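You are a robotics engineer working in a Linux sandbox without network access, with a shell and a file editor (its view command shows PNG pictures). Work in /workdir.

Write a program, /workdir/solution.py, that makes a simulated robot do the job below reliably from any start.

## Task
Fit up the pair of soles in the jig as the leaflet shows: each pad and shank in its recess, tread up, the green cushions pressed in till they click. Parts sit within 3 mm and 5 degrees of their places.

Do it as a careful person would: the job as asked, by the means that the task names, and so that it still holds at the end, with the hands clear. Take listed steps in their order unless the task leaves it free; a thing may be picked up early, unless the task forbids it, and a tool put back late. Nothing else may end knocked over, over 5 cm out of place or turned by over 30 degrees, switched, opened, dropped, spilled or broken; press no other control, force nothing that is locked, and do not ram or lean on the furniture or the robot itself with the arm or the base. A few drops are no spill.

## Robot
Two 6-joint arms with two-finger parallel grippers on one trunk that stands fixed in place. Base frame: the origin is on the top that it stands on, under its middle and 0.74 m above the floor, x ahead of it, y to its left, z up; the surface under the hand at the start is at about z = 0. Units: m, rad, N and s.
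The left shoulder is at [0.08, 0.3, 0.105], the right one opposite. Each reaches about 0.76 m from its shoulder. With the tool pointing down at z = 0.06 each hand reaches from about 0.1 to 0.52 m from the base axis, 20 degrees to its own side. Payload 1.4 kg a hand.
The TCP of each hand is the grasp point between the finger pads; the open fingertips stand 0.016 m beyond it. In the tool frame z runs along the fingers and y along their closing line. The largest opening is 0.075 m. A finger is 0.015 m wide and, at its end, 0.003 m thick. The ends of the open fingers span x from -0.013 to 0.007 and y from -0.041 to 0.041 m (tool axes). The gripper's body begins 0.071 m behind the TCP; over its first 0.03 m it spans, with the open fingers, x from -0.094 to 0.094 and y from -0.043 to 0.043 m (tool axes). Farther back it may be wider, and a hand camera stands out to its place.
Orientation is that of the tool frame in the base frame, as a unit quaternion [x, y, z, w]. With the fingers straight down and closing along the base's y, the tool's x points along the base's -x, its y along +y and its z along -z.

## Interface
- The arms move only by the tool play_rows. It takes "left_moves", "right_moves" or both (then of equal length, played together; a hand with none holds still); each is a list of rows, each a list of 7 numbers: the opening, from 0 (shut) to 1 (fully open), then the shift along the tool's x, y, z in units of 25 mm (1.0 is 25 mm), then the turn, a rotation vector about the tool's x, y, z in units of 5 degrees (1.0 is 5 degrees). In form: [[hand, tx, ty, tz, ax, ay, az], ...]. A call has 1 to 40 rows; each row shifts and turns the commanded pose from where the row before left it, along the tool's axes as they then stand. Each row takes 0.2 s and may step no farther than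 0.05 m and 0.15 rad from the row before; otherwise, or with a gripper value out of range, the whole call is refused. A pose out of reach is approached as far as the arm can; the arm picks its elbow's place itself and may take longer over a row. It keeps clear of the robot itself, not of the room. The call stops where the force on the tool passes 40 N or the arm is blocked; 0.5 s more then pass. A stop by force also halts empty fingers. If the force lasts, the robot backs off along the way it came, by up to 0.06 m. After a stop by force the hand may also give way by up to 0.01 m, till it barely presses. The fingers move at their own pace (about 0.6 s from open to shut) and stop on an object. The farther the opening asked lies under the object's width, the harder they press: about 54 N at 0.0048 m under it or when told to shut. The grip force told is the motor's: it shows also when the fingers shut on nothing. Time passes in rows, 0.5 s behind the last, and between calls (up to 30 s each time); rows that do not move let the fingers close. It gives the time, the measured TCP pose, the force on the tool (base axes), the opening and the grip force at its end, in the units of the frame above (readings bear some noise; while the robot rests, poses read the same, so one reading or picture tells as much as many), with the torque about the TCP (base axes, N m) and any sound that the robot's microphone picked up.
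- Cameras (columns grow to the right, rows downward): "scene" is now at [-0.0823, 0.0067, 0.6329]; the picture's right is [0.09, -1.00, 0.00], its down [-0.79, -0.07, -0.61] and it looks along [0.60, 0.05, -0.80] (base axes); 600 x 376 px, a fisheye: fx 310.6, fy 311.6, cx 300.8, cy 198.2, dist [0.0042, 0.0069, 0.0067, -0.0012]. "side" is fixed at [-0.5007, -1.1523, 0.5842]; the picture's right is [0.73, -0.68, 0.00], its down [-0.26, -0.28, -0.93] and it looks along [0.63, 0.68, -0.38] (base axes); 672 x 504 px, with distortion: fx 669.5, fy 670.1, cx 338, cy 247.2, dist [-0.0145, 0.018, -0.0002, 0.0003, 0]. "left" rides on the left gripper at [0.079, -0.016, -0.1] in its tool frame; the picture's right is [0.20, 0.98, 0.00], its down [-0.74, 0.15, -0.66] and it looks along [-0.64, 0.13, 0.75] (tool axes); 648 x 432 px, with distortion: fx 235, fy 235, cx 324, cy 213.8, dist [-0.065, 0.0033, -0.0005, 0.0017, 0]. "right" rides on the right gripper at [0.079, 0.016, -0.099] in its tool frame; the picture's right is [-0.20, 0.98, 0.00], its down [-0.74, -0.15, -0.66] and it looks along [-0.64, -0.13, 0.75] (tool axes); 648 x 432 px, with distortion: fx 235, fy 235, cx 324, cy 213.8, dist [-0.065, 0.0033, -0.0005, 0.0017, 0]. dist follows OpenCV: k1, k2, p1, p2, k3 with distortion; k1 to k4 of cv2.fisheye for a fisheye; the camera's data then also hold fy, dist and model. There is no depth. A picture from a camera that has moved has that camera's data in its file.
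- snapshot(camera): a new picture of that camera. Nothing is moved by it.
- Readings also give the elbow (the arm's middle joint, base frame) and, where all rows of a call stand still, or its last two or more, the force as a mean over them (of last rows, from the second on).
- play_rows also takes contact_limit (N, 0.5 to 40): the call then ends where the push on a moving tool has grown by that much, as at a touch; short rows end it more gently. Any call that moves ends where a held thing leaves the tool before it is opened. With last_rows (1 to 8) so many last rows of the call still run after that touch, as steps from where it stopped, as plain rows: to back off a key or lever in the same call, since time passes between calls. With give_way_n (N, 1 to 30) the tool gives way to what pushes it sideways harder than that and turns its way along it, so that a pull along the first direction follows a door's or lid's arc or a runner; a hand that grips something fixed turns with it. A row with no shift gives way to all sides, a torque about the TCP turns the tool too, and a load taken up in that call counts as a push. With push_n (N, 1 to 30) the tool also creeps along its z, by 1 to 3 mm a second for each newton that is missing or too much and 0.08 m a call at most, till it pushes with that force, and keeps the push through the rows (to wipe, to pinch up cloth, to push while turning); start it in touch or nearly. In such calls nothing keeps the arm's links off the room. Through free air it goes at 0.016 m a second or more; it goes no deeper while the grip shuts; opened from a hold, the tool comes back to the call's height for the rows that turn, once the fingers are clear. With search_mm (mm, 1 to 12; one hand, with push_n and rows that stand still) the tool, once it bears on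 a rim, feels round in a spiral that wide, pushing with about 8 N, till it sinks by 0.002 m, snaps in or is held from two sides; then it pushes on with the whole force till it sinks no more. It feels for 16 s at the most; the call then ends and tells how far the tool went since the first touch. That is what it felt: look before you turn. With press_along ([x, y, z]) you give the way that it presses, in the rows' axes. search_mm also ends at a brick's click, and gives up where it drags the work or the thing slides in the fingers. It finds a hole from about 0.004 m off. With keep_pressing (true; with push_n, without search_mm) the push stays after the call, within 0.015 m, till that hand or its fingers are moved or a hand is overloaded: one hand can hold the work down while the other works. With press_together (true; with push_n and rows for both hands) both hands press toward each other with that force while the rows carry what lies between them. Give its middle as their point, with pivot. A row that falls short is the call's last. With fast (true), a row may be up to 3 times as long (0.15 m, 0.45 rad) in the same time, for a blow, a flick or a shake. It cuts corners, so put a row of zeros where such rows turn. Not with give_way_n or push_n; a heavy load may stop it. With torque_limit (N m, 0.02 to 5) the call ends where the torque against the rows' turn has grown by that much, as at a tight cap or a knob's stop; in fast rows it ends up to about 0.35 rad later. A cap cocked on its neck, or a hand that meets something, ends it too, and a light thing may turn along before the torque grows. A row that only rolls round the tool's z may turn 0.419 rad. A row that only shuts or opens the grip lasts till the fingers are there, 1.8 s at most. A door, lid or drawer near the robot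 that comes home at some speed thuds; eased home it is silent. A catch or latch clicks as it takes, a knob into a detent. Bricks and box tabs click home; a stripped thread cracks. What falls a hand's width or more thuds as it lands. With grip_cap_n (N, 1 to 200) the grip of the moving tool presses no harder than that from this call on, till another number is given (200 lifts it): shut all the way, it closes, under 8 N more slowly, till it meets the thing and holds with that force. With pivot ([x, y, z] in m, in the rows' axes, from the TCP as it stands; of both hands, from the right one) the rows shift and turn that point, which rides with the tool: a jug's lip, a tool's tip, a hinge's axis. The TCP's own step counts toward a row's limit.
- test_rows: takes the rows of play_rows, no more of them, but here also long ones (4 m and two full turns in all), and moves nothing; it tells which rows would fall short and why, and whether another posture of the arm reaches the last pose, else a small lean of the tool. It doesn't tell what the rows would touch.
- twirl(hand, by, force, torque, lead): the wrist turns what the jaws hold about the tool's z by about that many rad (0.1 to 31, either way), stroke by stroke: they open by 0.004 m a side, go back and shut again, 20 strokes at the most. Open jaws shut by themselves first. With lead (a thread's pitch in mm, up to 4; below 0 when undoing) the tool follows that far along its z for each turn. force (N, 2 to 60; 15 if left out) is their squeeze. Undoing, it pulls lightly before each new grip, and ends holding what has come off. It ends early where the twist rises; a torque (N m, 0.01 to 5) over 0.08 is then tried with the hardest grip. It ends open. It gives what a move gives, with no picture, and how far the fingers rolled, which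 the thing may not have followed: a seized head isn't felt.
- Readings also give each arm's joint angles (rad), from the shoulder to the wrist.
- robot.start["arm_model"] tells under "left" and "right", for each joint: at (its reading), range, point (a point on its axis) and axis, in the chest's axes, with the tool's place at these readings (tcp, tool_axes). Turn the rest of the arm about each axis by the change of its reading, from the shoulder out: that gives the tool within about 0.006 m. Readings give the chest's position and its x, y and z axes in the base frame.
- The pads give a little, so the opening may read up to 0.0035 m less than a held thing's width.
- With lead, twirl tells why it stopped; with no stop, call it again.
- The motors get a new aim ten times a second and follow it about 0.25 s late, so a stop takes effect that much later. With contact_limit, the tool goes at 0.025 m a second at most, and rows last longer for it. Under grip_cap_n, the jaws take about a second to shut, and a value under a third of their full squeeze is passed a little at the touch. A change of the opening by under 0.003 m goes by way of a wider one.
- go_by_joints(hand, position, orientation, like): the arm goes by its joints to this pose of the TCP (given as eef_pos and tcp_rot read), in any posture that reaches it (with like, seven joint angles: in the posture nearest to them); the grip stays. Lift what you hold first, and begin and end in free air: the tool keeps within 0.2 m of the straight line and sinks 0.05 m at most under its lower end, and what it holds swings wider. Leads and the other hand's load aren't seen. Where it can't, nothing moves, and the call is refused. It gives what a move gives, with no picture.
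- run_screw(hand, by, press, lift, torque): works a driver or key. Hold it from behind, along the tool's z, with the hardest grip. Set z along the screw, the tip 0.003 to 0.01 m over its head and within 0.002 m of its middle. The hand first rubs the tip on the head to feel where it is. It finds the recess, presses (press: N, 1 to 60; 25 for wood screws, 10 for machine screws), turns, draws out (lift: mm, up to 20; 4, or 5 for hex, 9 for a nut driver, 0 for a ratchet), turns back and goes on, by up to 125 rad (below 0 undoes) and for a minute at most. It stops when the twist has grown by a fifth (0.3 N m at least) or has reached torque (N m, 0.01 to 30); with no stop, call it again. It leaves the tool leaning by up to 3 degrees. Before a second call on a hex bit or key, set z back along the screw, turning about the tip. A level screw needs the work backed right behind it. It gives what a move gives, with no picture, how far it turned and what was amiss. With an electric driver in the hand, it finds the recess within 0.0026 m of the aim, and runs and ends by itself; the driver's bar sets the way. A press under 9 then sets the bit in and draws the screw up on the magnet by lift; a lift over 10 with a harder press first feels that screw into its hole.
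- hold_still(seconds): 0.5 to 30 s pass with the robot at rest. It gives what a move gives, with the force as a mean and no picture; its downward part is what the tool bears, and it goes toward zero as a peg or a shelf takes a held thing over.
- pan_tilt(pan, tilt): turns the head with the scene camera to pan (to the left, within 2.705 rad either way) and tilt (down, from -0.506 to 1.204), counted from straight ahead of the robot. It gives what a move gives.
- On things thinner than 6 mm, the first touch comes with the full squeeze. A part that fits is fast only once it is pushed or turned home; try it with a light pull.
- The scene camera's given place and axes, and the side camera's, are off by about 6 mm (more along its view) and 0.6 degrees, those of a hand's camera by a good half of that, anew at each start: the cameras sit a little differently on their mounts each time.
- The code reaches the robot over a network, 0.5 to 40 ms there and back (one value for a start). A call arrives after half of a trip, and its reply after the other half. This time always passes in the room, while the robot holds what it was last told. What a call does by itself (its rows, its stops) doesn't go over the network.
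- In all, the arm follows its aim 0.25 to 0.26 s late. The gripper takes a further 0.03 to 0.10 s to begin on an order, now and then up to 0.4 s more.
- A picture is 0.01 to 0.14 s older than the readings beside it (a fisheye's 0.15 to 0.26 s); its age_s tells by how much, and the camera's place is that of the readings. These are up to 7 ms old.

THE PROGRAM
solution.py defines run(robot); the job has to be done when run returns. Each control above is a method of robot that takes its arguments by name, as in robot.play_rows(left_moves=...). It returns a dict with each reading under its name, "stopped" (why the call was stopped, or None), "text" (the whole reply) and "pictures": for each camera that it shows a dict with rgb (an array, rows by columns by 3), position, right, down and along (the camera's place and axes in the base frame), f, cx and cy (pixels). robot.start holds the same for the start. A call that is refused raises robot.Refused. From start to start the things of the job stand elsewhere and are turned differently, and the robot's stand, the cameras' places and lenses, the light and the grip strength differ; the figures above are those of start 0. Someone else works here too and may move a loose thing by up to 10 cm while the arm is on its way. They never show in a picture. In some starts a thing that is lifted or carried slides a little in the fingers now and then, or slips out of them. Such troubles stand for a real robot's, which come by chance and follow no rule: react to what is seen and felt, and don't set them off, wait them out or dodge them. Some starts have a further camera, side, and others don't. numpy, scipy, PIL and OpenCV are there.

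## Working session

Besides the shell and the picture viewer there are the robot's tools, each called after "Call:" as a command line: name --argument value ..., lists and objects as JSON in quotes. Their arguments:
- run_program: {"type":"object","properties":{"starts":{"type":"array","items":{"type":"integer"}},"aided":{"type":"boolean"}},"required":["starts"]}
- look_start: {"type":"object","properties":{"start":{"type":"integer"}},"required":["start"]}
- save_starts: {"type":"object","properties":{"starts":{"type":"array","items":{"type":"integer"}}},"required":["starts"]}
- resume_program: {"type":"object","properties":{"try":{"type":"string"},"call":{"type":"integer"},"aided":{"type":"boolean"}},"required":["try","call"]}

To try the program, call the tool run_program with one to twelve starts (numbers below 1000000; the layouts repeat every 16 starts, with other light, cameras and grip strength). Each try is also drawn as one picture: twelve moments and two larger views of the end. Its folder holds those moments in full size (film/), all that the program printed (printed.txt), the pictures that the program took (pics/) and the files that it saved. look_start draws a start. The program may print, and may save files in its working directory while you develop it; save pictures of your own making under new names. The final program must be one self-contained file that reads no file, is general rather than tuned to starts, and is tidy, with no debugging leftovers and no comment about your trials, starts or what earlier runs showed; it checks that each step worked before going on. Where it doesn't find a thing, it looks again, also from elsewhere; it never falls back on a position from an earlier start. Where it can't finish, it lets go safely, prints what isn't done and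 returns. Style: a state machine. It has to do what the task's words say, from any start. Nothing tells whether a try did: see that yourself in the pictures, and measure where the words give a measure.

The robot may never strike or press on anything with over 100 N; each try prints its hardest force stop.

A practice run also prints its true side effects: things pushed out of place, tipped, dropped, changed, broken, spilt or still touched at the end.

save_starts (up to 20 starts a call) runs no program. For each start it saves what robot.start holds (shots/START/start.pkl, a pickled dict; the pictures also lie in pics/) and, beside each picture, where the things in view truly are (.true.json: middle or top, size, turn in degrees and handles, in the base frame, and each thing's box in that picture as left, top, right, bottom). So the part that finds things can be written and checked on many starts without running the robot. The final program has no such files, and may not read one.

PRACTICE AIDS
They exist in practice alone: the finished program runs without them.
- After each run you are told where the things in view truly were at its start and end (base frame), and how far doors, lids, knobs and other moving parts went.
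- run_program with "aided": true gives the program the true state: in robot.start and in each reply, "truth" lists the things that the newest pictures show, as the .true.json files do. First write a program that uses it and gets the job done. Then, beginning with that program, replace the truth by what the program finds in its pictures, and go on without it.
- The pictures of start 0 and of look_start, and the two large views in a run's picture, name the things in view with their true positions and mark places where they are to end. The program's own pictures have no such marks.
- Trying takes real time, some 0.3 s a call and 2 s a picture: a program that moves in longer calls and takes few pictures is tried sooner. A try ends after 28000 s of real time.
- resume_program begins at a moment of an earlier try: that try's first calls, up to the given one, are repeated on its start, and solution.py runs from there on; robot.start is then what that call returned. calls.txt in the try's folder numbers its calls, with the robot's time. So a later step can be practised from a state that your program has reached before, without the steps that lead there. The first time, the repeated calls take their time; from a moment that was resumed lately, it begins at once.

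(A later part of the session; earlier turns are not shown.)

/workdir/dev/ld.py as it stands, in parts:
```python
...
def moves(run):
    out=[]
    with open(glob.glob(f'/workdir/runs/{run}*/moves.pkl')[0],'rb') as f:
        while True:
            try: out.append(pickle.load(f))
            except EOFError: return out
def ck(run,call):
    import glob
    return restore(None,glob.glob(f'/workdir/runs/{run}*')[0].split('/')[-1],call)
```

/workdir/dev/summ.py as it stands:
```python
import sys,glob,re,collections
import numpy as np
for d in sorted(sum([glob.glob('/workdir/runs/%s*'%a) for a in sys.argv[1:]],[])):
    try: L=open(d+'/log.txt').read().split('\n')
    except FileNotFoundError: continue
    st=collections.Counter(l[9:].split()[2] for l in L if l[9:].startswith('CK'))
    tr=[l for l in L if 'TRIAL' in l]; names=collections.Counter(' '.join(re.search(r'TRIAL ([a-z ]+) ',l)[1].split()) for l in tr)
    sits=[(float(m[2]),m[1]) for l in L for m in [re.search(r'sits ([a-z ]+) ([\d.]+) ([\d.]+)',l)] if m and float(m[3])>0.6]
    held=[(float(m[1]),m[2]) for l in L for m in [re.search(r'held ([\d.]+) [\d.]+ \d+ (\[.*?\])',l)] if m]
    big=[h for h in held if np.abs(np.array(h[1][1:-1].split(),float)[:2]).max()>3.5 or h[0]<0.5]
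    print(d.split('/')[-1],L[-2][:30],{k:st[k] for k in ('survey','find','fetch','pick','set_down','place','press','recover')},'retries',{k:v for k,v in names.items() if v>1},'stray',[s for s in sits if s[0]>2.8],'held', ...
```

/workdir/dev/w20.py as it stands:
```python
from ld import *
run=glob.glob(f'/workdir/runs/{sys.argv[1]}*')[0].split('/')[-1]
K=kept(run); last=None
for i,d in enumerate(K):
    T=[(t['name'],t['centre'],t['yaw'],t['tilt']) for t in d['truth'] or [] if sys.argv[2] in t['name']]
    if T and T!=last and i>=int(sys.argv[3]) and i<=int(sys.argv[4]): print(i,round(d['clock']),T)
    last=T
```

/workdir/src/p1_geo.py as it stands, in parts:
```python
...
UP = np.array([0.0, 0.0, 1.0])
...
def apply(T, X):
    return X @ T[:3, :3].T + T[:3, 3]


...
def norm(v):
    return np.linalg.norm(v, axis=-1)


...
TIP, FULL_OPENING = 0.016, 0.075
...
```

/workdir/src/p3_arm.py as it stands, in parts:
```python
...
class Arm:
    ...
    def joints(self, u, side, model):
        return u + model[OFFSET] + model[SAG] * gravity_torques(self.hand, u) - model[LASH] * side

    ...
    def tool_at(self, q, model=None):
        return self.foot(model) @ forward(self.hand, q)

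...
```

Call:
run_program --starts '[80,83,84,85,87,91,92,93,94,99]' --aided true

```text
start 80: the program ran to its end; ended at 1119 s after 737 calls; force stops 0; side effects: none; picture: runs/030_start80/film.png
truly, at the start (base frame, m): right midsole middle [0.369, 0.136, 0.012], turned -177.0 degrees; heel pad middle [0.179, -0.332, 0.006], turned -90.0 degrees; shank middle [0.523, 0.164, 0.005], turned 130.0 degrees; right outer pad middle [0.334, -0.609, 0.006], turned -73.0 degrees; right inner pad middle [0.228, 0.125, 0.006], turned 170.0 degrees; right toe pad middle [0.115, 0.182, 0.006], turned 68.0 degrees; left midsole middle [0.389, -0.371, 0.012], turned -97.0 degrees; heel pad middle [0.41, 0.355, 0.006], turned -52.0 degrees; shank middle [0.274, -0.677, 0.005], turned -118.0 degrees; left outer pad middle [0.537, 0.033, 0.006], turned 100.0 degrees; left inner pad middle [0.586, -0.507, 0.006], turned -89.0 degrees; left toe pad middle [0.43, -0.593, 0.006], turned -52.0 degrees; heel cushion middle [0.527, 0.288, 0.005], turned -132.0 degrees; heel cushion middle [0.315, -0.535, 0.005], turned 5.0 degrees; leaflet middle [0.658, -0.227, 0.133], turned -90.0 degrees
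truly, at the end (base frame, m): right midsole middle [0.369, -0.115, 0.022], turned -90.0 degrees; heel pad middle [0.264, -0.23, 0.036], turned -90.0 degrees; shank middle [0.356, -0.108, 0.035], turned -92.0 degrees; right outer pad middle [0.416, -0.091, 0.036], turned -91.0 degrees; right inner pad middle [0.426, -0.139, 0.036], turned -91.0 degrees; right toe pad middle [0.472, -0.117, 0.036], turned -90.0 degrees; left midsole middle [0.371, -0.226, 0.022], turned -89.0 degrees; heel pad middle [0.263, -0.113, 0.036], turned -91.0 degrees; shank middle [0.358, -0.232, 0.035], turned -89.0 degrees; left outer pad middle [0.417, -0.249, 0.036], turned -89.0 degrees; left inner pad middle [0.427, -0.201, 0.036], turned -90.0 degrees; left toe pad middle [0.473, -0.223, 0.036], turned -90.0 degrees; heel cushion middle [0.309, -0.112, 0.035], turned -132.0 degrees; heel cushion middle [0.311, -0.229, 0.035], turned 6.0 degrees
both soles are fitted up

start 83: the program ran to its end; ended at 1500 s after 870 calls; force stops 0; side effects: none; picture: runs/030_start83/film.png
truly, at the start (base frame, m): right midsole middle [0.275, 0.311, 0.012], turned -93.0 degrees; heel pad middle [0.429, -0.356, 0.006], turned -14.0 degrees; shank middle [0.219, 0.65, 0.005], turned 151.0 degrees; right outer pad middle [0.263, -0.175, 0.006], turned -132.0 degrees; right inner pad middle [0.495, 0.406, 0.006], turned 57.0 degrees; right toe pad middle [0.379, 0.6, 0.006], turned -113.0 degrees; left midsole middle [0.235, -0.047, 0.012], turned -86.0 degrees; heel pad middle [0.258, 0.529, 0.006], turned 132.0 degrees; shank middle [0.413, -0.05, 0.005], turned -61.0 degrees; left outer pad middle [0.681, 0.458, 0.006], turned 83.0 degrees; left inner pad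 middle [0.395, -0.255, 0.006], turned 134.0 degrees; left toe pad middle [0.526, -0.224, 0.006], turned 142.0 degrees; heel cushion middle [0.308, 0.442, 0.005], turned -169.0 degrees; heel cushion middle [0.522, -0.094, 0.005], turned 29.0 degrees
truly, at the end (base frame, m): right midsole middle [0.369, 0.185, 0.022], turned -90.0 degrees; heel pad middle [0.263, 0.072, 0.036], turned -90.0 degrees; shank middle [0.357, 0.192, 0.035], turned -91.0 degrees; right outer pad middle [0.415, 0.21, 0.036], turned -90.0 degrees; right inner pad middle [0.427, 0.16, 0.036], turned -91.0 degrees; right toe pad middle [0.472, 0.182, 0.036], turned -90.0 degrees; left midsole middle [0.369, 0.075, 0.022], turned -90.0 degrees; heel pad middle [0.263, 0.188, 0.036], turned -91.0 degrees; shank middle [0.356, 0.069, 0.035], turned -90.0 degrees; left outer pad middle [0.726, 0.413, 0.006], turned 76.0 degrees; left inner pad middle [0.426, 0.098, 0.036], turned -90.0 degrees; left toe pad middle [0.471, 0.077, 0.036], turned -90.0 degrees; heel cushion middle [0.309, 0.188, 0.035], turned -170.0 degrees; heel cushion middle [0.309, 0.072, 0.035], turned 28.0 degrees; heel clamp plate middle [0.185, -0.78, 0.015], turned -90.0 degrees; plate rest middle [0.255, -0.78, 0.006], turned -90.0 degrees
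fetch: neither arm can get at the left outer pad
fetch: neither arm can get at the left outer pad
fetch: neither arm can get at the left outer pad
fetch: neither arm can get at the left outer pad
fetch: neither arm can get at the left outer pad
fetch: neither arm can get at the left outer pad
fetch: neither arm can get at the left outer pad
fetch: neither arm can get at the left outer pad
fetch: neither arm can get at the left outer pad
fetch: neither arm can get at the left outer pad
fetch: neither arm can get at the left outer pad
fetch: neither arm can get at the left outer pad
fetch: neither arm can get at the left outer pad
fetch: neither arm can get at the left outer pad
fetch: neither arm can get at the left outer pad
fetch: neither arm can get at the left outer pad
fetch: neither arm can get at the left outer pad
fetch: neither arm can get at the left outer pad
fetch: neither arm can get at the left outer pad
fetch: neither arm can get at the left outer pad
fetch: neither arm can get at the left outer pad
fetch: neither arm can get at the left outer pad
fetch: neither arm can get at the left outer pad
fetch: neither arm can get at the left outer pad
fetch: neither arm can get at the left outer pad
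fetch: neither arm can get at the left outer pad
fetch: neither arm can get at the left outer pad
fetch: neither arm can get at the left outer pad
fetch: neither arm can get at the left outer pad
fetch: neither arm can get at the left outer pad
not done: left outer pad not in place

start 84: the program ran to its end; ended at 1814 s after 1120 calls; force stops 0; side effects: none; picture: runs/030_start84/film.png
truly, at the start (base frame, m): right midsole middle [0.37, -0.076, 0.012], turned -88.0 degrees; heel pad middle [0.407, -0.642, 0.006], turned 137.0 degrees; shank middle [0.594, 0.148, 0.005], turned -47.0 degrees; right outer pad middle [0.151, -0.62, 0.006], turned -77.0 degrees; right inner pad middle [0.297, 0.216, 0.006], turned -168.0 degrees; right toe pad middle [0.352, 0.121, 0.006], turned 175.0 degrees; left midsole middle [0.16, -0.471, 0.012], turned 99.0 degrees; heel pad middle [0.434, 0.044, 0.006], turned 10.0 degrees; shank middle [0.379, -0.77, 0.005], turned -48.0 degrees; left outer pad middle [0.466, 0.208, 0.006], turned -57.0 degrees; left inner pad middle [0.648, -0.659, 0.006], turned 28.0 degrees; left toe pad middle [0.28, -0.803, 0.006], turned 87.0 degrees; heel cushion middle [0.14, -0.147, 0.005], turned -82.0 degrees; heel cushion middle [0.257, -0.623, 0.005], turned -165.0 degrees; leaflet middle [0.656, -0.154, 0.133], turned -88.0 degrees
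truly, at the end (base frame, m): right midsole middle [0.369, -0.215, 0.022], turned -91.0 degrees; heel pad middle [0.264, -0.328, 0.036], turned -89.0 degrees; shank middle [0.357, -0.208, 0.035], turned -91.0 degrees; right outer pad middle [0.416, -0.19, 0.036], turned -90.0 degrees; right inner pad middle [0.426, -0.239, 0.036], turned -92.0 degrees; right toe pad middle [0.472, -0.218, 0.036], turned -92.0 degrees; left midsole middle [0.37, -0.326, 0.022], turned -90.0 degrees; heel pad middle [0.263, -0.211, 0.036], turned -90.0 degrees; shank middle [0.357, -0.332, 0.035], turned -91.0 degrees; left outer pad middle [0.443, -0.047, 0.006], turned 80.0 degrees; left inner pad middle [0.428, -0.302, 0.036], turned -91.0 degrees; left toe pad middle [0.473, -0.325, 0.036], turned -91.0 degrees; heel cushion middle [0.309, -0.212, 0.035], turned -83.0 degrees; heel cushion middle [0.31, -0.328, 0.035], turned -164.0 degrees
pick: the fingers missed the outer pad
plan: the place of this outer pad is taken
plan: the place of this outer pad is taken
pick: the fingers missed the outer pad
plan: the place of this outer pad is taken
plan: the place of this outer pad is taken
plan: the place of this outer pad is taken
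plan: the place of this outer pad is taken
not done: left outer pad not in place

start 85: the program ran to its end; ended at 1030 s after 685 calls; force stops 0; side effects: none; picture: runs/030_start85/film.png
truly, at the start (base frame, m): right midsole middle [0.37, 0.124, 0.012], turned -88.0 degrees; heel pad middle [0.25, -0.371, 0.006], turned -45.0 degrees; shank middle [0.286, 0.268, 0.005], turned 80.0 degrees; right outer pad middle [0.404, -0.423, 0.006], turned -93.0 degrees; right inner pad middle [0.367, 0.243, 0.006], turned 9.0 degrees; right toe pad middle [0.172, 0.248, 0.006], turned -113.0 degrees; left midsole middle [0.37, -0.264, 0.012], turned -92.0 degrees; heel pad middle [0.481, 0.432, 0.006], turned 84.0 degrees; shank middle [0.202, -0.452, 0.005], turned 75.0 degrees; left outer pad middle [0.442, 0.272, 0.006], turned 62.0 degrees; left inner pad middle [0.526, -0.422, 0.006], turned 44.0 degrees; left toe pad middle [0.429, -0.519, 0.006], turned -23.0 degrees; heel cushion middle [0.294, 0.395, 0.005], turned 78.0 degrees; heel cushion middle [0.361, -0.353, 0.005], turned -47.0 degrees; leaflet middle [0.66, -0.107, 0.133], turned -91.0 degrees
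truly, at the end (base frame, m): right midsole middle [0.369, -0.015, 0.022], turned -90.0 degrees; heel pad middle [0.265, -0.128, 0.036], turned -91.0 degrees; shank middle [0.357, -0.009, 0.035], turned -90.0 degrees; right outer pad middle [0.416, 0.01, 0.036], turned -90.0 degrees; right inner pad middle [0.427, -0.039, 0.036], turned -90.0 degrees; right toe pad middle [0.472, -0.017, 0.036], turned -91.0 degrees; left midsole middle [0.371, -0.126, 0.022], turned -90.0 degrees; heel pad middle [0.263, -0.011, 0.036], turned -91.0 degrees; shank middle [0.359, -0.132, 0.035], turned -90.0 degrees; left outer pad middle [0.417, -0.15, 0.036], turned -90.0 degrees; left inner pad middle [0.429, -0.102, 0.036], turned -90.0 degrees; left toe pad middle [0.474, -0.124, 0.036], turned -92.0 degrees; heel cushion middle [0.309, -0.012, 0.035], turned 77.0 degrees; heel cushion middle [0.311, -0.128, 0.035], turned -47.0 degrees; heel clamp plate middle [0.185, -0.98, 0.015], turned -90.0 degrees
both soles are fitted up

start 87: the program ran to its end; ended at 1067 s after 705 calls; force stops 0; side effects: none; picture: runs/030_start87/film.png
truly, at the start (base frame, m): right midsole middle [0.38, -0.076, 0.012], turned -91.0 degrees; heel pad middle [0.167, -0.531, 0.006], turned -26.0 degrees; shank middle [0.508, 0.041, 0.005], turned 97.0 degrees; right outer pad middle [0.295, -0.709, 0.006], turned -115.0 degrees; right inner pad middle [0.346, 0.158, 0.006], turned 109.0 degrees; right toe pad middle [0.577, 0.056, 0.006], turned 79.0 degrees; left midsole middle [0.385, -0.483, 0.012], turned -87.0 degrees; heel pad middle [0.112, 0.012, 0.006], turned -79.0 degrees; shank middle [0.318, -0.603, 0.005], turned -169.0 degrees; left outer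 pad middle [0.202, 0.075, 0.006], turned 152.0 degrees; left inner pad middle [0.466, -0.641, 0.006], turned 88.0 degrees; left toe pad middle [0.307, -0.796, 0.006], turned -52.0 degrees; heel cushion middle [0.437, 0.079, 0.005], turned 116.0 degrees; heel cushion middle [0.208, -0.644, 0.005], turned 86.0 degrees; leaflet middle [0.655, -0.275, 0.133], turned -89.0 degrees
truly, at the end (base frame, m): right midsole middle [0.371, -0.215, 0.022], turned -90.0 degrees; heel pad middle [0.263, -0.327, 0.036], turned -91.0 degrees; shank middle [0.358, -0.208, 0.035], turned -91.0 degrees; right outer pad middle [0.416, -0.191, 0.036], turned -90.0 degrees; right inner pad middle [0.427, -0.239, 0.036], turned -91.0 degrees; right toe pad middle [0.473, -0.217, 0.036], turned -89.0 degrees; left midsole middle [0.369, -0.325, 0.022], turned -90.0 degrees; heel pad middle [0.264, -0.212, 0.036], turned -89.0 degrees; shank middle [0.357, -0.332, 0.035], turned -89.0 degrees; left outer pad middle [0.415, -0.349, 0.036], turned -90.0 degrees; left inner pad middle [0.426, -0.301, 0.036], turned -90.0 degrees; left toe pad middle [0.472, -0.322, 0.036], turned -90.0 degrees; heel cushion middle [0.311, -0.212, 0.035], turned 139.0 degrees; heel cushion middle [0.309, -0.328, 0.035], turned 86.0 degrees
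both soles are fitted up

start 91: the program ran to its end; ended at 1081 s after 694 calls; force stops 0; side effects: none; picture: runs/030_start91/film.png
truly, at the start (base frame, m): right midsole middle [0.375, 0.256, 0.012], turned -86.0 degrees; heel pad middle [0.428, -0.417, 0.006], turned 175.0 degrees; shank middle [0.351, 0.375, 0.005], turned -97.0 degrees; right outer pad middle [0.338, -0.36, 0.006], turned -83.0 degrees; right inner pad middle [0.194, 0.267, 0.006], turned -69.0 degrees; right toe pad middle [0.488, 0.445, 0.006], turned -157.0 degrees; left midsole middle [0.352, -0.163, 0.012], turned -91.0 degrees; heel pad middle [0.361, 0.466, 0.006], turned -98.0 degrees; shank middle [0.086, -0.163, 0.005], turned 0.0 degrees; left outer pad middle [0.598, 0.269, 0.006], turned 126.0 degrees; left inner pad middle [0.307, -0.281, 0.006], turned -21.0 degrees; left toe pad middle [0.329, -0.454, 0.006], turned 139.0 degrees; heel cushion middle [0.26, 0.402, 0.005], turned -22.0 degrees; heel cushion middle [0.611, -0.283, 0.005], turned 161.0 degrees; leaflet middle [0.639, -0.007, 0.133], turned -88.0 degrees
truly, at the end (base frame, m): right midsole middle [0.37, 0.085, 0.022], turned -90.0 degrees; heel pad middle [0.263, -0.029, 0.036], turned -88.0 degrees; shank middle [0.357, 0.091, 0.035], turned -90.0 degrees; right outer pad middle [0.416, 0.11, 0.036], turned -90.0 degrees; right inner pad middle [0.427, 0.06, 0.036], turned -91.0 degrees; right toe pad middle [0.473, 0.083, 0.036], turned -91.0 degrees; left midsole middle [0.369, -0.025, 0.022], turned -89.0 degrees; heel pad middle [0.264, 0.088, 0.036], turned -91.0 degrees; shank middle [0.357, -0.032, 0.035], turned -90.0 degrees; left outer pad middle [0.415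, -0.049, 0.036], turned -91.0 degrees; left inner pad middle [0.426, -0.001, 0.036], turned -90.0 degrees; left toe pad middle [0.472, -0.023, 0.036], turned -90.0 degrees; heel cushion middle [0.31, 0.088, 0.035], turned -22.0 degrees; heel cushion middle [0.309, -0.028, 0.035], turned -149.0 degrees; heel clamp plate middle [0.185, -0.88, 0.015], turned -90.0 degrees; plate rest middle [0.255, -0.88, 0.006], turned -90.0 degrees
both soles are fitted up

start 92: the program ran to its end; ended at 1208 s after 798 calls; force stops 0; side effects: none; picture: runs/030_start92/film.png
truly, at the start (base frame, m): right midsole middle [0.287, -0.056, 0.012], turned -85.0 degrees; heel pad middle [0.447, -0.792, 0.006], turned -164.0 degrees; shank middle [0.381, 0.167, 0.005], turned 57.0 degrees; right outer pad middle [0.16, -0.576, 0.006], turned -117.0 degrees; right inner pad middle [0.223, 0.15, 0.006], turned 133.0 degrees; right toe pad middle [0.222, 0.059, 0.006], turned 144.0 degrees; left midsole middle [0.366, -0.472, 0.012], turned -90.0 degrees; heel pad middle [0.404, 0.067, 0.006], turned -10.0 degrees; shank middle [0.637, -0.709, 0.005], turned -64.0 degrees; left outer pad middle [0.539, 0.072, 0.006], turned -137.0 degrees; left inner pad middle [0.423, -0.587, 0.006], turned 39.0 degrees; left toe pad middle [0.217, -0.749, 0.006], turned 19.0 degrees; heel cushion middle [0.379, 0.231, 0.005], turned 18.0 degrees; heel cushion middle [0.549, -0.592, 0.005], turned 8.0 degrees
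truly, at the end (base frame, m): right midsole middle [0.369, -0.215, 0.022], turned -90.0 degrees; heel pad middle [0.262, -0.329, 0.036], turned -91.0 degrees; shank middle [0.356, -0.208, 0.035], turned -91.0 degrees; right outer pad middle [0.415, -0.191, 0.036], turned -91.0 degrees; right inner pad middle [0.426, -0.24, 0.036], turned -90.0 degrees; right toe pad middle [0.472, -0.217, 0.036], turned -90.0 degrees; left midsole middle [0.369, -0.325, 0.022], turned -89.0 degrees; heel pad middle [0.263, -0.212, 0.036], turned -90.0 degrees; shank middle [0.356, -0.332, 0.035], turned -90.0 degrees; left outer pad middle [0.415, -0.349, 0.036], turned -90.0 degrees; left inner pad middle [0.426, -0.301, 0.036], turned -89.0 degrees; left toe pad middle [0.471, -0.322, 0.036], turned -90.0 degrees; heel cushion middle [0.309, -0.212, 0.035], turned 7.0 degrees; heel cushion middle [0.309, -0.328, 0.035], turned -22.0 degrees
both soles are fitted up

start 93: the program ran to its end; ended at 1153 s after 729 calls; force stops 0; side effects: none; picture: runs/030_start93/film.png
truly, at the start (base frame, m): right midsole middle [0.37, 0.124, 0.012], turned -88.0 degrees; heel pad middle [0.36, -0.524, 0.006], turned -17.0 degrees; shank middle [0.621, 0.238, 0.005], turned -61.0 degrees; right outer pad middle [0.206, -0.478, 0.006], turned -112.0 degrees; right inner pad middle [0.116, 0.194, 0.006], turned -105.0 degrees; right toe pad middle [0.367, 0.453, 0.006], turned 114.0 degrees; left midsole middle [0.343, -0.285, 0.012], turned -102.0 degrees; heel pad middle [0.301, 0.303, 0.006], turned 66.0 degrees; shank middle [0.261, -0.404, 0.005], turned -168.0 degrees; left outer pad middle [0.463, 0.225, 0.006], turned -44.0 degrees; left inner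 pad middle [0.621, -0.412, 0.006], turned 98.0 degrees; left toe pad middle [0.364, -0.427, 0.006], turned -10.0 degrees; heel cushion middle [0.485, 0.316, 0.005], turned 23.0 degrees; heel cushion middle [0.459, -0.467, 0.005], turned -174.0 degrees; leaflet middle [0.645, -0.039, 0.133], turned -91.0 degrees
truly, at the end (base frame, m): right midsole middle [0.37, -0.015, 0.022], turned -90.0 degrees; heel pad middle [0.263, -0.127, 0.036], turned -90.0 degrees; shank middle [0.357, -0.009, 0.035], turned -90.0 degrees; right outer pad middle [0.416, 0.009, 0.036], turned -91.0 degrees; right inner pad middle [0.426, -0.039, 0.036], turned -91.0 degrees; right toe pad middle [0.473, -0.017, 0.036], turned -90.0 degrees; left midsole middle [0.369, -0.126, 0.022], turned -90.0 degrees; heel pad middle [0.263, -0.013, 0.036], turned -91.0 degrees; shank middle [0.356, -0.132, 0.035], turned -91.0 degrees; left outer pad middle [0.415, -0.151, 0.036], turned -90.0 degrees; left inner pad middle [0.427, -0.102, 0.036], turned -91.0 degrees; left toe pad middle [0.472, -0.124, 0.036], turned -91.0 degrees; heel cushion middle [0.31, -0.013, 0.035], turned 21.0 degrees; heel cushion middle [0.309, -0.128, 0.035], turned -175.0 degrees; heel clamp plate middle [0.185, -0.98, 0.015], turned -90.0 degrees
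pick: the right arm would come too near to the robot
pick: the left arm would come too near to the robot
pick: the left arm would come too near to the robot
pick: the left arm would come too near to the robot
both soles are fitted up

start 94: the program ran to its end; ended at 1060 s after 694 calls; force stops 0; side effects: none; picture: runs/030_start94/film.png
truly, at the start (base frame, m): right midsole middle [0.37, 0.024, 0.012], turned -88.0 degrees; heel pad middle [0.398, -0.656, 0.006], turned -107.0 degrees; shank middle [0.438, 0.208, 0.005], turned 146.0 degrees; right outer pad middle [0.397, -0.574, 0.006], turned -110.0 degrees; right inner pad middle [0.181, -0.022, 0.006], turned -145.0 degrees; right toe pad middle [0.41, 0.33, 0.006], turned -83.0 degrees; left midsole middle [0.348, -0.383, 0.012], turned -86.0 degrees; heel pad middle [0.159, 0.171, 0.006], turned 36.0 degrees; shank middle [0.392, -0.487, 0.005], turned -62.0 degrees; left outer pad middle [0.626, 0.179, 0.006], turned -46.0 degrees; left inner pad middle [0.514, -0.649, 0.006], turned 148.0 degrees; left toe pad middle [0.585, -0.481, 0.006], turned 44.0 degrees; heel cushion middle [0.359, 0.197, 0.005], turned -93.0 degrees; heel cushion middle [0.287, -0.551, 0.005], turned -115.0 degrees
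truly, at the end (base frame, m): right midsole middle [0.369, -0.115, 0.022], turned -91.0 degrees; heel pad middle [0.264, -0.229, 0.036], turned -90.0 degrees; shank middle [0.356, -0.108, 0.035], turned -91.0 degrees; right outer pad middle [0.416, -0.09, 0.036], turned -91.0 degrees; right inner pad middle [0.426, -0.139, 0.036], turned -90.0 degrees; right toe pad middle [0.472, -0.118, 0.036], turned -91.0 degrees; left midsole middle [0.37, -0.225, 0.022], turned -90.0 degrees; heel pad middle [0.263, -0.111, 0.036], turned -91.0 degrees; shank middle [0.357, -0.231, 0.035], turned -90.0 degrees; left outer pad middle [0.416, -0.25, 0.036], turned -90.0 degrees; left inner pad middle [0.427, -0.201, 0.036], turned -90.0 degrees; left toe pad middle [0.472, -0.223, 0.036], turned -90.0 degrees; heel cushion middle [0.309, -0.112, 0.035], turned -94.0 degrees; heel cushion middle [0.31, -0.228, 0.035], turned -115.0 degrees
both soles are fitted up

start 99: the program ran to its end; ended at 1119 s after 713 calls; force stops 0; side effects: none; picture: runs/030_start99/film.png
truly, at the start (base frame, m): right midsole middle [0.275, 0.311, 0.012], turned -93.0 degrees; heel pad middle [0.429, -0.356, 0.006], turned -14.0 degrees; shank middle [0.219, 0.65, 0.005], turned 151.0 degrees; right outer pad middle [0.263, -0.175, 0.006], turned -132.0 degrees; right inner pad middle [0.495, 0.406, 0.006], turned 57.0 degrees; right toe pad middle [0.379, 0.6, 0.006], turned -113.0 degrees; left midsole middle [0.235, -0.047, 0.012], turned -86.0 degrees; heel pad middle [0.258, 0.529, 0.006], turned 132.0 degrees; shank middle [0.413, -0.05, 0.005], turned -61.0 degrees; left outer pad middle [0.681, 0.458, 0.006], turned 83.0 degrees; left inner pad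 middle [0.395, -0.255, 0.006], turned 134.0 degrees; left toe pad middle [0.526, -0.224, 0.006], turned 142.0 degrees; heel cushion middle [0.308, 0.442, 0.005], turned -169.0 degrees; heel cushion middle [0.522, -0.094, 0.005], turned 29.0 degrees
truly, at the end (base frame, m): right midsole middle [0.369, 0.185, 0.022], turned -90.0 degrees; heel pad middle [0.263, 0.072, 0.036], turned -91.0 degrees; shank middle [0.356, 0.192, 0.035], turned -91.0 degrees; right outer pad middle [0.415, 0.21, 0.036], turned -90.0 degrees; right inner pad middle [0.427, 0.161, 0.036], turned -90.0 degrees; right toe pad middle [0.471, 0.182, 0.036], turned -91.0 degrees; left midsole middle [0.369, 0.075, 0.022], turned -90.0 degrees; heel pad middle [0.263, 0.187, 0.036], turned -90.0 degrees; shank middle [0.356, 0.069, 0.035], turned -90.0 degrees; left outer pad middle [0.415, 0.05, 0.036], turned -91.0 degrees; left inner pad middle [0.427, 0.099, 0.036], turned -90.0 degrees; left toe pad middle [0.472, 0.077, 0.036], turned -90.0 degrees; heel cushion middle [0.309, 0.187, 0.035], turned -170.0 degrees; heel cushion middle [0.309, 0.073, 0.035], turned 25.0 degrees; heel clamp plate middle [0.185, -0.78, 0.015], turned -90.0 degrees; plate rest middle [0.255, -0.78, 0.006], turned -90.0 degrees
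both soles are fitted up
```

```bash
cd /workdir; python dev/summ.py 030; grep -n "outer pad" runs/030_start83/log.txt | grep -v "CK" | cut -c1-220 | head -40; cd dev; python w20.py 030_start83 "left outer" 0 400
```

```text
030_start80 [1119.0] END [] {'survey': 1, 'find': 22, 'fetch': 2, 'pick': 19, 'set_down': 5, 'place': 14, 'press': 1, 'recover': 0} retries {} stray [] held [] noise {'snap'}
030_start83 [1500.1] END ['left outer pad  {'survey': 1, 'find': 49, 'fetch': 30, 'pick': 19, 'set_down': 5, 'place': 13, 'press': 0, 'recover': 29} retries {} stray [] held [] noise {'snap'}
030_start84 [1813.9] END ['left outer pad  {'survey': 7, 'find': 43, 'fetch': 2, 'pick': 32, 'set_down': 7, 'place': 13, 'press': 2, 'recover': 8} retries {} stray [] held [(0.89, '[  4.4  -8.   -0.    0.   -0.  231.1]')] noise {'snap'}
030_start85 [1029.6] END [] {'survey': 1, 'find': 21, 'fetch': 0, 'pick': 21, 'set_down': 7, 'place': 14, 'press': 0, 'recover': 0} retries {} stray [] held [] noise {'snap'}
030_start87 [1067.1] END [] {'survey': 1, 'find': 20, 'fetch': 0, 'pick': 20, 'set_down': 6, 'place': 14, 'press': 2, 'recover': 0} retries {} stray [] held [] noise {'snap'}
030_start91 [1080.6] END [] {'survey': 1, 'find': 21, 'fetch': 0, 'pick': 21, 'set_down': 6, 'place': 14, 'press': 1, 'recover': 0} retries {} stray [] held [(0.48, '[  0.9  -1.1  -0.   -0.   -0.  -22.5]')] noise {'snap'}
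030_start92 [1207.7] END [] {'survey': 1, 'find': 26, 'fetch': 4, 'pick': 21, 'set_down': 7, 'place': 14, 'press': 2, 'recover': 0} retries {} stray [(3.3, 'left shank')] held [] noise {'snap'}
030_start93 [1153.2] END [] {'survey': 1, 'find': 26, 'fetch': 1, 'pick': 24, 'set_down': 6, 'place': 14, 'press': 0, 'recover': 4} retries {} stray [] held [] noise {'snap'}
030_start94 [1060.1] END [] {'survey': 1, 'find': 21, 'fetch': 0, 'pick': 20, 'set_down': 5, 'place': 14, 'press': 1, 'recover': 0} retries {} stray [] held [(0.67, '[ 7.4  1.1 -0.  -0.   0.  -4.8]'), (0.75, '[ 5.6  0.5 -0.1 -0.   0.  19.6]')] noise {'snap'}
030_start99 [1118.8] END [] {'survey': 1, 'find': 21, 'fetch': 0, 'pick': 21, 'set_down': 6, 'place': 14, 'press': 1, 'recover': 0} retries {} stray [] held [(0.73, '[ 3.7 -6.8  0.2 -0.   0.   0.9]')] noise {'snap'}
122:[ 164.8]    new outer pad [ 0.2629 -0.1763]
123:[ 164.8]    new outer pad [0.6826 0.4593]
280:[ 474.2]    match right outer pad 0.98 1.0 [ 0.2634 -0.1753  0.    ] -132.0 [    0.5     1.      0.     -0.     -0.  -2304.6]
282:[ 474.2] plan right outer pad ('left', np.float64(-20.0), True, array([0.4161, 0.2095]))
285:[ 492.8]    match right outer pad 0.85 1.0 [ 0.2659 -0.1779  0.    ] -132.1 [ 0.3  3.7  0.   0.  -0.  -0.8]
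295:[ 518.1] TRIAL right outer pad 135 [-0.5  0.2 -0.2  3.2  4.2  4.9] ([0.417, 0.211, 0.036], -90.0, 0, [0.03, 0.041])
299:[ 520.8]    sits right outer pad 1.2 1.0 ([0.417, 0.211, 0.036], -90.0, 0, [0.03, 0.041])
326:[ 573.9]    match left outer pad 0.77 1.0 [0.6787 0.4573 0.    ] 83.8 [  -3.9   -2.1    0.     0.     0.  1463. ]
328:[ 573.9] plan left outer pad ('left', np.float64(-42.0), False, array([0.46, 0.3 ]))
331:[ 585.6]    match left outer pad 0.0 1.0 [0.6787 0.4573 0.    ] 83.8 [0. 0. 0. 0. 0. 0.]
332:[ 585.6]    match left outer pad 0.91 1.0 [0.7301 0.4118 0.    ] 77.0 [ -39.7  -56.    -0.    -0.    -0.  -118.9]
335:[ 594.0]    match left outer pad 0.88 1.0 [0.7237 0.4128 0.    ] 76.3 [ -0.5   6.5   0.   -0.   -0.  -12.9]
337:[ 594.0] plan left outer pad None
344:[ 604.4]    match left outer pad 0.93 1.0 [ 0.7256  0.4127 -0.    ] 76.1 [ 0.4 -1.9 -0.  -0.   0.  -2.6]
346:[ 604.4] plan left outer pad None
550:[1026.0]    match left outer pad 0.89 1.0 [0.7247 0.412  0.    ] 75.9 [-0.9  0.7  0.   0.   0.  -4.5]
552:[1026.0] plan left outer pad None
559:[1044.3]    match left outer pad 0.88 1.0 [0.7234 0.4126 0.    ] 76.3 [ 0.3  1.5  0.  -0.  -0.   7.9]
561:[1044.3] plan left outer pad None
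568:[1061.5]    match left outer pad 0.85 1.0 [0.7251 0.4141 0.    ] 76.9 [ 1.9 -1.3  0.  -0.   0.  10.9]
570:[1061.5] plan left outer pad None
577:[1080.9]    match left outer pad 0.92 1.0 [0.7257 0.4125 0.    ] 76.7 [-1.4 -1.   0.  -0.  -0.  -5. ]
579:[1080.9] plan left outer pad None
586:[1098.9]    match left outer pad 0.89 1.0 [0.7241 0.4129 0.    ] 76.0 [ -0.    1.7  -0.   -0.   -0.  -11.9]
588:[1098.9] plan left outer pad None
595:[1117.9]    match left outer pad 0.88 1.0 [ 0.7233  0.4122 -0.    ] 76.3 [-0.9  0.6 -0.  -0.   0.   4.9]
597:[1117.9] plan left outer pad None
604:[1136.2]    match left outer pad 0.91 1.0 [0.7262 0.4133 0.    ] 76.0 [ 1.8 -2.6  0.  -0.   0.  -4. ]
606:[1136.2] plan left outer pad None
613:[1153.6]    match left outer pad 0.88 1.0 [ 0.725   0.4132 -0.    ] 76.9 [-0.4  1.1 -0.  -0.   0.  14.7]
615:[1153.6] plan left outer pad None
622:[1170.1]    match left outer pad 0.88 1.0 [ 0.7252  0.4125 -0.    ] 75.9 [ -0.6  -0.4  -0.   -0.    0.  -16.6]
624:[1170.1] plan left outer pad None
631:[1187.9]    match left outer pad 0.93 1.0 [ 0.7261  0.4125 -0.    ] 76.4 [ 0.2 -0.9 -0.   0.   0.   8. ]
633:[1187.9] plan left outer pad None
640:[1205.3]    match left outer pad 0.84 1.0 [ 0.7241  0.4129 -0.    ] 75.5 [ -0.1   2.1   0.   -0.    0.  -16.1]
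642:[1205.3] plan left outer pad None
649:[1223.5]    match left outer pad 0.9 1.0 [0.7238 0.4125 0.    ] 76.2 [-0.5  0.1  0.   0.   0.  12.6]
651:[1223.5] plan left outer pad None
658:[1240.5]    match left outer pad 0.91 1.0 [0.7273 0.4128 0.    ] 76.4 [ 1.1 -3.3  0.   0.   0.   3.6]
0 11 [('left outer pad', [0.681, 0.458, 0.006], 83.0, 0)]
79 586 [('left outer pad', [0.726, 0.413, 0.006], 76.0, 0)]
```

```bash
cd /workdir; grep -n -B30 -A40 -m1 "fingers missed" runs/030_start84/log.txt | grep -v "CK.*choose" | cut -c1-200; cd dev; python w20.py 030_start84 "left outer" 0 400
```

```text
542-[ 982.6]    pic 126 pick
543-[ 982.6]    match left outer pad 0.87 1.0 [ 0.467   0.2072 -0.    ] -57.6 [ 0.8 -0.   0.   0.   0.  -0.7]
544-[ 984.3]    settle [-0.2  1.6  0.6  4.6  0.8  0.3]
545-[ 985.7]    width 32.6 of 33.6 [-1.4  1.1  0.  -3.  -3.6 -2.9]
546-[ 987.3]    pic 127 pick
547-[ 987.3]    held 0.64 0.61 15 [-1.2  0.2 -0.   0.  -0.   3.5] ([0.466, 0.21, 0.036], -57.0, 1, [0.03, 0.042]) 0.0309348380777704
548-[ 987.3] CK 644 set_down left outer pad
549-[ 994.8]    down at [0.438  0.0209 0.0002]
550-[ 997.3] CK 653 find left outer pad
551-[1002.1]    pic 128 find
552-[1002.1]    match left outer pad 0.96 1.0 [ 0.4379  0.0209 -0.    ] -20.0 [-0.1 -0.  -0.   0.  -0.   7.7]
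553-[1002.1] CK 658 plan left outer pad
554-[1002.1] plan left outer pad ('right', np.float64(0.0), True, array([ 0.4167, -0.3507]))
555-[1002.1] CK 658 pick left outer pad
556-[1022.5]    pic 129 pick
557-[1022.5]    match left outer pad 0.81 1.0 [ 0.4394  0.0222 -0.    ] -20.6 [  0.8   1.8  -0.   -0.    0.  -10.3]
558-[1024.2]    settle [ 1.   0.2  6.9  3.  -9.5 -3.4]
559-[1024.9]    settle [-1.9 -1.9 -3.1 -3.9  4.3  2. ]
560-[1025.7]    settle [-0.1  0.1  0.9  3.3 -2.7  5.1]
561-[1027.2]    width 43.4 of 44.7 [-0.2 -0.  -2.1  4.1  0.4 -5.1]
562-[1028.1]    settle [-0.6  0.2  2.1  3.8 -0.4  5.2]
563-[1029.0]    settle [ 0.6  1.3  1.2  8.9 -5.4  1.6]
564-[1029.8]    settle [-0.8 -1.8 -0.7 -5.2 -1.6  1.4]
565-[1031.2]    width 43.6 of 44.7 [  0.2   4.8   1.5 -15.3   4.1  -1.3]
566-[1032.2]    settle [ -3.6  -5.3  -1.5 -19.7   9.5   1.1]
567-[1032.9]    settle [ 0.5  0.9  5.5  7.3 -6.6  0.7]
568-[1033.7]    settle [  1.8   2.8   6.4  16.  -12.9   1. ]
569-[1034.4]    settle [  1.1   1.1   5.9  10.2 -14.3  -0.6]
570-[1035.2]    settle [-0.8 -1.   3.2  1.  -7.9 -2.1]
571-[1036.3]    width 10.1 of 44.7 [ -1.1   6.3   1.6 -22.1  -0.1   2.5]
572:[1037.5] SETBACK pick the fingers missed the outer pad
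573-[1037.5] CK 682 recover left outer pad
575-[1039.1] CK 684 find left outer pad
576-[1042.5]    pic 130 find
577-[1042.5]    match left outer pad 0.28 1.0 [ 0.4364  0.0167 -0.    ] -20.2 [-0.9 -6.2 -0.  -0.   0.  -4.8]
578-[1042.5]    match left outer pad 0.3 1.0 [ 0.4346  0.0302 -0.    ] 16.9 [ -7.2   5.9   0.    0.   -0.  643.6]
579-[1058.3]    pic 131 find
580-[1058.3]    match left outer pad 0.15 1.0 [ 0.4394  0.019  -0.    ] -16.1 [ 1.1 -3.   0.   0.   0.  68.4]
581-[1058.3]    match left outer pad 0.35 1.0 [0.4417 0.0307 0.    ] 160.6 [   -0.7     8.8     0.      0.     -0.  -3130.8]
582-[1063.1]    pic 132 find
583-[1063.1]    match left outer pad 0.33 1.0 [ 0.4424  0.0195 -0.    ] -30.3 [   3.8   -1.5   -0.    -0.    -0.  -180.3]
584-[1063.1]    match left outer pad 0.42 1.0 [ 0.4439  0.0254 -0.    ] -122.3 [    3.2     4.5     0.      0.      0.  -1785.2]
586-[1063.1] CK 697 find inner pad
587-[1068.1]    pic 133 find
588-[1068.1]    match right inner pad 0.81 1.0 [ 0.2973  0.2158 -0.    ] -167.1 [   -0.8     3.3    -0.     -0.     -0.  -2916. ]
589-[1068.1] CK 700 plan right inner pad
590-[1068.1] plan right inner pad ('left', np.float64(0.0), False, array([0.34, 0.06]))
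591-[1068.1] CK 700 pick right inner pad
592-[1078.4]    pic 134 pick
593-[1078.4]    match right inner pad 0.89 1.0 [0.2991 0.2152 0.    ] -167.4 [-1.7  0.9  0.   0.   0.  -6.4]
594-[1080.1]    settle [-0.6 -0.4  0.3 -1.1  5.1 -4.2]
595-[1081.6]    width 43.7 of 44.8 [ 0.9 -0.5  0.2  2.   6.6  9.3]
596-[1083.1]    pic 135 pick
597-[1083.1]    held 0.87 0.63 1 [ 0.5  0.8 -0.   0.  -0.  -5.7] ([0.298, 0.214, 0.036], -168.0, 1, [0.031, 0.042]) 0.03065026920836936
598-[1083.1] CK 709 set_down right inner pad
599-[1090.4]    down at [ 0.3377  0.0612 -0.0001]
600-[1092.9] CK 718 find right inner pad
601-[1096.9]    pic 136 find
602-[1096.9]    match right inner pad 0.95 1.0 [0.3367 0.0623 0.    ] 120.3 [ 1.4  0.4  0.   0.  -0.  -0. ]
603-[1096.9] CK 723 plan right inner pad
604-[1096.9] plan right inner pad ('right', np.float64(0.0), True, array([ 0.4281, -0.2393]))
605-[1096.9] CK 723 pick right inner pad
606-[1115.4]    pic 137 pick
607-[1115.4]    match right inner pad 0.91 1.0 [0.3392 0.0624 0.    ] 120.0 [-1.1 -2.2  0.   0.   0.  -5.2]
608-[1117.1]    settle [-1.   0.7  0.2  0.7  3.8 -1.6]
609-[1118.6]    width 43.7 of 44.8 [-1.   0.   0.1 -1.5 -3.9  2.3]
610-[1120.1]    pic 138 pick
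611-[1120.1]    held 0.75 0.65 9 [-0.8  0.1 -0.   0.   0.  16.7] ([0.336, 0.063, 0.035], 120.0, 0, [0.029, 0.041]) 0.03004374319014414
612-[1120.1] CK 736 place right inner pad
0 11 [('left outer pad', [0.466, 0.208, 0.006], -57.0, 0)]
127 987 [('left outer pad', [0.466, 0.21, 0.036], -57.0, 1)]
128 1002 [('left outer pad', [0.437, 0.022, 0.006], -20.0, 0)]
130 1042 [('left outer pad', [0.433, 0.016, 0.023], -33.0, 90)]
161 1328 [('left outer pad', [0.434, 0.017, 0.023], -33.0, 88)]
162 1345 [('left outer pad', [0.433, 0.016, 0.023], -33.0, 90)]
166 1378 [('left outer pad', [0.434, 0.019, 0.023], -32.0, 81)]
167 1383 [('left outer pad', [0.433, 0.016, 0.023], -34.0, 90)]
186 1558 [('left outer pad', [0.434, 0.018, 0.023], -33.0, 86)]
187 1567 [('left outer pad', [0.433, 0.016, 0.023], -35.0, 90)]
190 1604 [('left outer pad', [0.443, -0.047, 0.006], 80.0, 180)]
```

```bash
cd /workdir/dev; cat > w23.py <<'E'
from ld import *
job,st=ck('030_start84',658)
arm=job.arms['right']
M=moves('030_start84')
# find index of the moves near the pick
idx=[i for i,m in enumerate(M) if m[0]=='right' and m[1]=='pick' and norm(arm.tool_at(arm.joints(m[6],0,arm.model))[:2,3]-[0.44,0.022])<0.02]
for i in idx[:20]:
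    h,tag,u0,a0,aims,n,u1,f=M[i]
    T=arm.tool_at(arm.joints(u1,0,arm.model))
    print(i,n,'u',u1.round(3),'du',((u1-u0)*1e3).round(0),'lag',((aims[-1]-u1)*1e3).round(0),'tip',(apply(T,TIP*UP)*1e3).round(1),np.round(f,1))
E
python w23.py
```

```text
343 35 u [ 0.805  0.91   0.676  1.461  0.047 -1.777] du [ 2156.   917.  -975.   231.    35. -1761.] lag [  7.  13.   8.  24.   4. -14.] tip [442.8  28.7  60.9] [-5.8 -6.5 -3.1]
344 4 u [ 0.806  0.869  0.841  1.367  0.033 -1.784] du [  1. -42. 165. -94. -14.  -7.] lag [  6. -28.   3.  -7. -14.  -7.] tip [438.4  20.5  39.2] [9.2 9.1 1.3]
345 5 u [ 0.807  0.871  0.951  1.248  0.028 -1.768] du [   1.    2.  110. -119.   -5.   16.] lag [  6. -27.  23. -21.  -9.  11.] tip [441.   21.9  10.9] [6.9 7.1 1.9]
346 1 u [ 0.806  0.871  0.989  1.225  0.037 -1.777] du [ -0.  -0.  38. -24.   9.  -9.] lag [  4. -20.   1. -10.  13. -14.] tip [437.5  20.2   0.8] [7.4 7.  2.5]
347 1 u [ 0.806  0.869  0.972  1.232  0.037 -1.78 ] du [ -0.  -2. -17.   8.  -0.  -3.] lag [  4. -19. -17.  13.   8.  -6.] tip [439.5  22.3   6. ] [-2.5 -1.4 -2.5]
348 1 u [ 0.807  0.869  0.967  1.237  0.035 -1.778] du [ 0.  0. -5.  5. -2.  2.] lag [  4. -19. -13.   8.  10.  -8.] tip [439.5  22.2   7.3] [ 2.5  0.7 -0.7]
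349 1 u [ 0.806  0.869  0.967  1.239  0.039 -1.78 ] du [-0.  0. -0.  2.  4. -2.] lag [  4. -19. -12.   6.   6.  -6.] tip [439.   22.4   7.2] [ 0.3 -0.5 -2.3]
350 1 u [ 0.805  0.871  0.972  1.225  0.037 -1.773] du [ -1.   2.   6. -13.  -2.   7.] lag [  5. -21.  18. -11. -18.  15.] tip [440.6  22.8   5.1] [6.9 6.7 2. ]
351 1 u [ 0.807  0.87   0.981  1.232  0.028 -1.773] du [ 1. -1.  8.  7. -9. -0.] lag [  3. -20.  14.  13. -13.   9.] tip [438.7  19.4   3.6] [ 6.1  6.1 -0.2]
352 1 u [ 0.806  0.869  0.984  1.241  0.026 -1.773] du [-0. -1.  3.  9. -2. -0.] lag [  3. -19.  10.   4. -11.   9.] tip [437.   16.8   3.1] [ 0.6 -0.2 -0.2]
353 1 u [ 0.806  0.869  0.985  1.247  0.026 -1.773] du [-0. -1.  1.  6. -0.  0.] lag [  3. -18.  10.  -2. -11.   9.] tip [435.9  15.6   3.3] [ 0.8 -0.1 -1.4]
354 1 u [ 0.806  0.868  0.957  1.241  0.037 -1.772] du [ -0.  -1. -28.  -6.  11.   1.] lag [  3. -17.  -1. -27.  13.   8.] tip [440.5  23.4  10.6] [-2.1 -2.2 -2.1]
355 1 u [ 0.807  0.866  0.958  1.232  0.038 -1.772] du [ 1. -2.  2. -9.  2.  0.] lag [  2. -15.  35. -23.   7.   8.] tip [441.5  25.3  11.1] [6.9 7.9 5. ]
356 1 u [ 0.807  0.86   0.97   1.229  0.03  -1.77 ] du [ 0. -5. 12. -4. -9.  2.] lag [  2. -10.  30. -26. -11.   6.] tip [441.2  23.   10.8] [7.8 5.2 3.3]
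357 1 u [ 0.808  0.862  0.981  1.232  0.028 -1.768] du [ 1.  1. 11.  3. -2.  2.] lag [ 1. 39. -4. 18. 21.  4.] tip [438.8  20.3   7.5] [-2.1 -3.1  1.6]
358 1 u [ 0.808  0.873  0.981  1.25   0.033 -1.768] du [-0. 11.  0. 18.  5.  0.] lag [ 2. 27. -5. -0. 16.  4.] tip [434.4  16.6   1.9] [-6.6 -7.   0.6]
359 1 u [ 0.808  0.874  0.979  1.25   0.039 -1.768] du [ 0.  1. -2.  0.  6.  0.] lag [ 2. 26. -3. -0. 10.  4.] tip [433.7  17.6   1.5] [-2.2 -2.8  0.7]
436 20 u [ 0.692  0.705  1.038  0.986  0.061 -0.079] du [2039.  715. -618. -243.   39.  -63.] lag [  6.  19.  -7. -24.   8. -10.] tip [448.3  16.9  62.9] [-8.9 -7.6 -3.4]
437 4 u [ 0.692  0.696  1.136  0.895  0.049 -0.068] du [  1.  -9.  98. -91. -12.  11.] lag [  6. -30.  13. -16. -11.  13.] tip [448.7  15.1  41.8] [9.3 6.3 0.9]
440 10 u [ 0.685  0.714  1.026  0.991  0.063 -0.115] du [  71.  220. -385.  318.  -14. -822.] lag [  9.  18. -10.   8. -11. -15.] tip [452.2  14.3  62. ] [-8.1 -7.5 -3.5]
```

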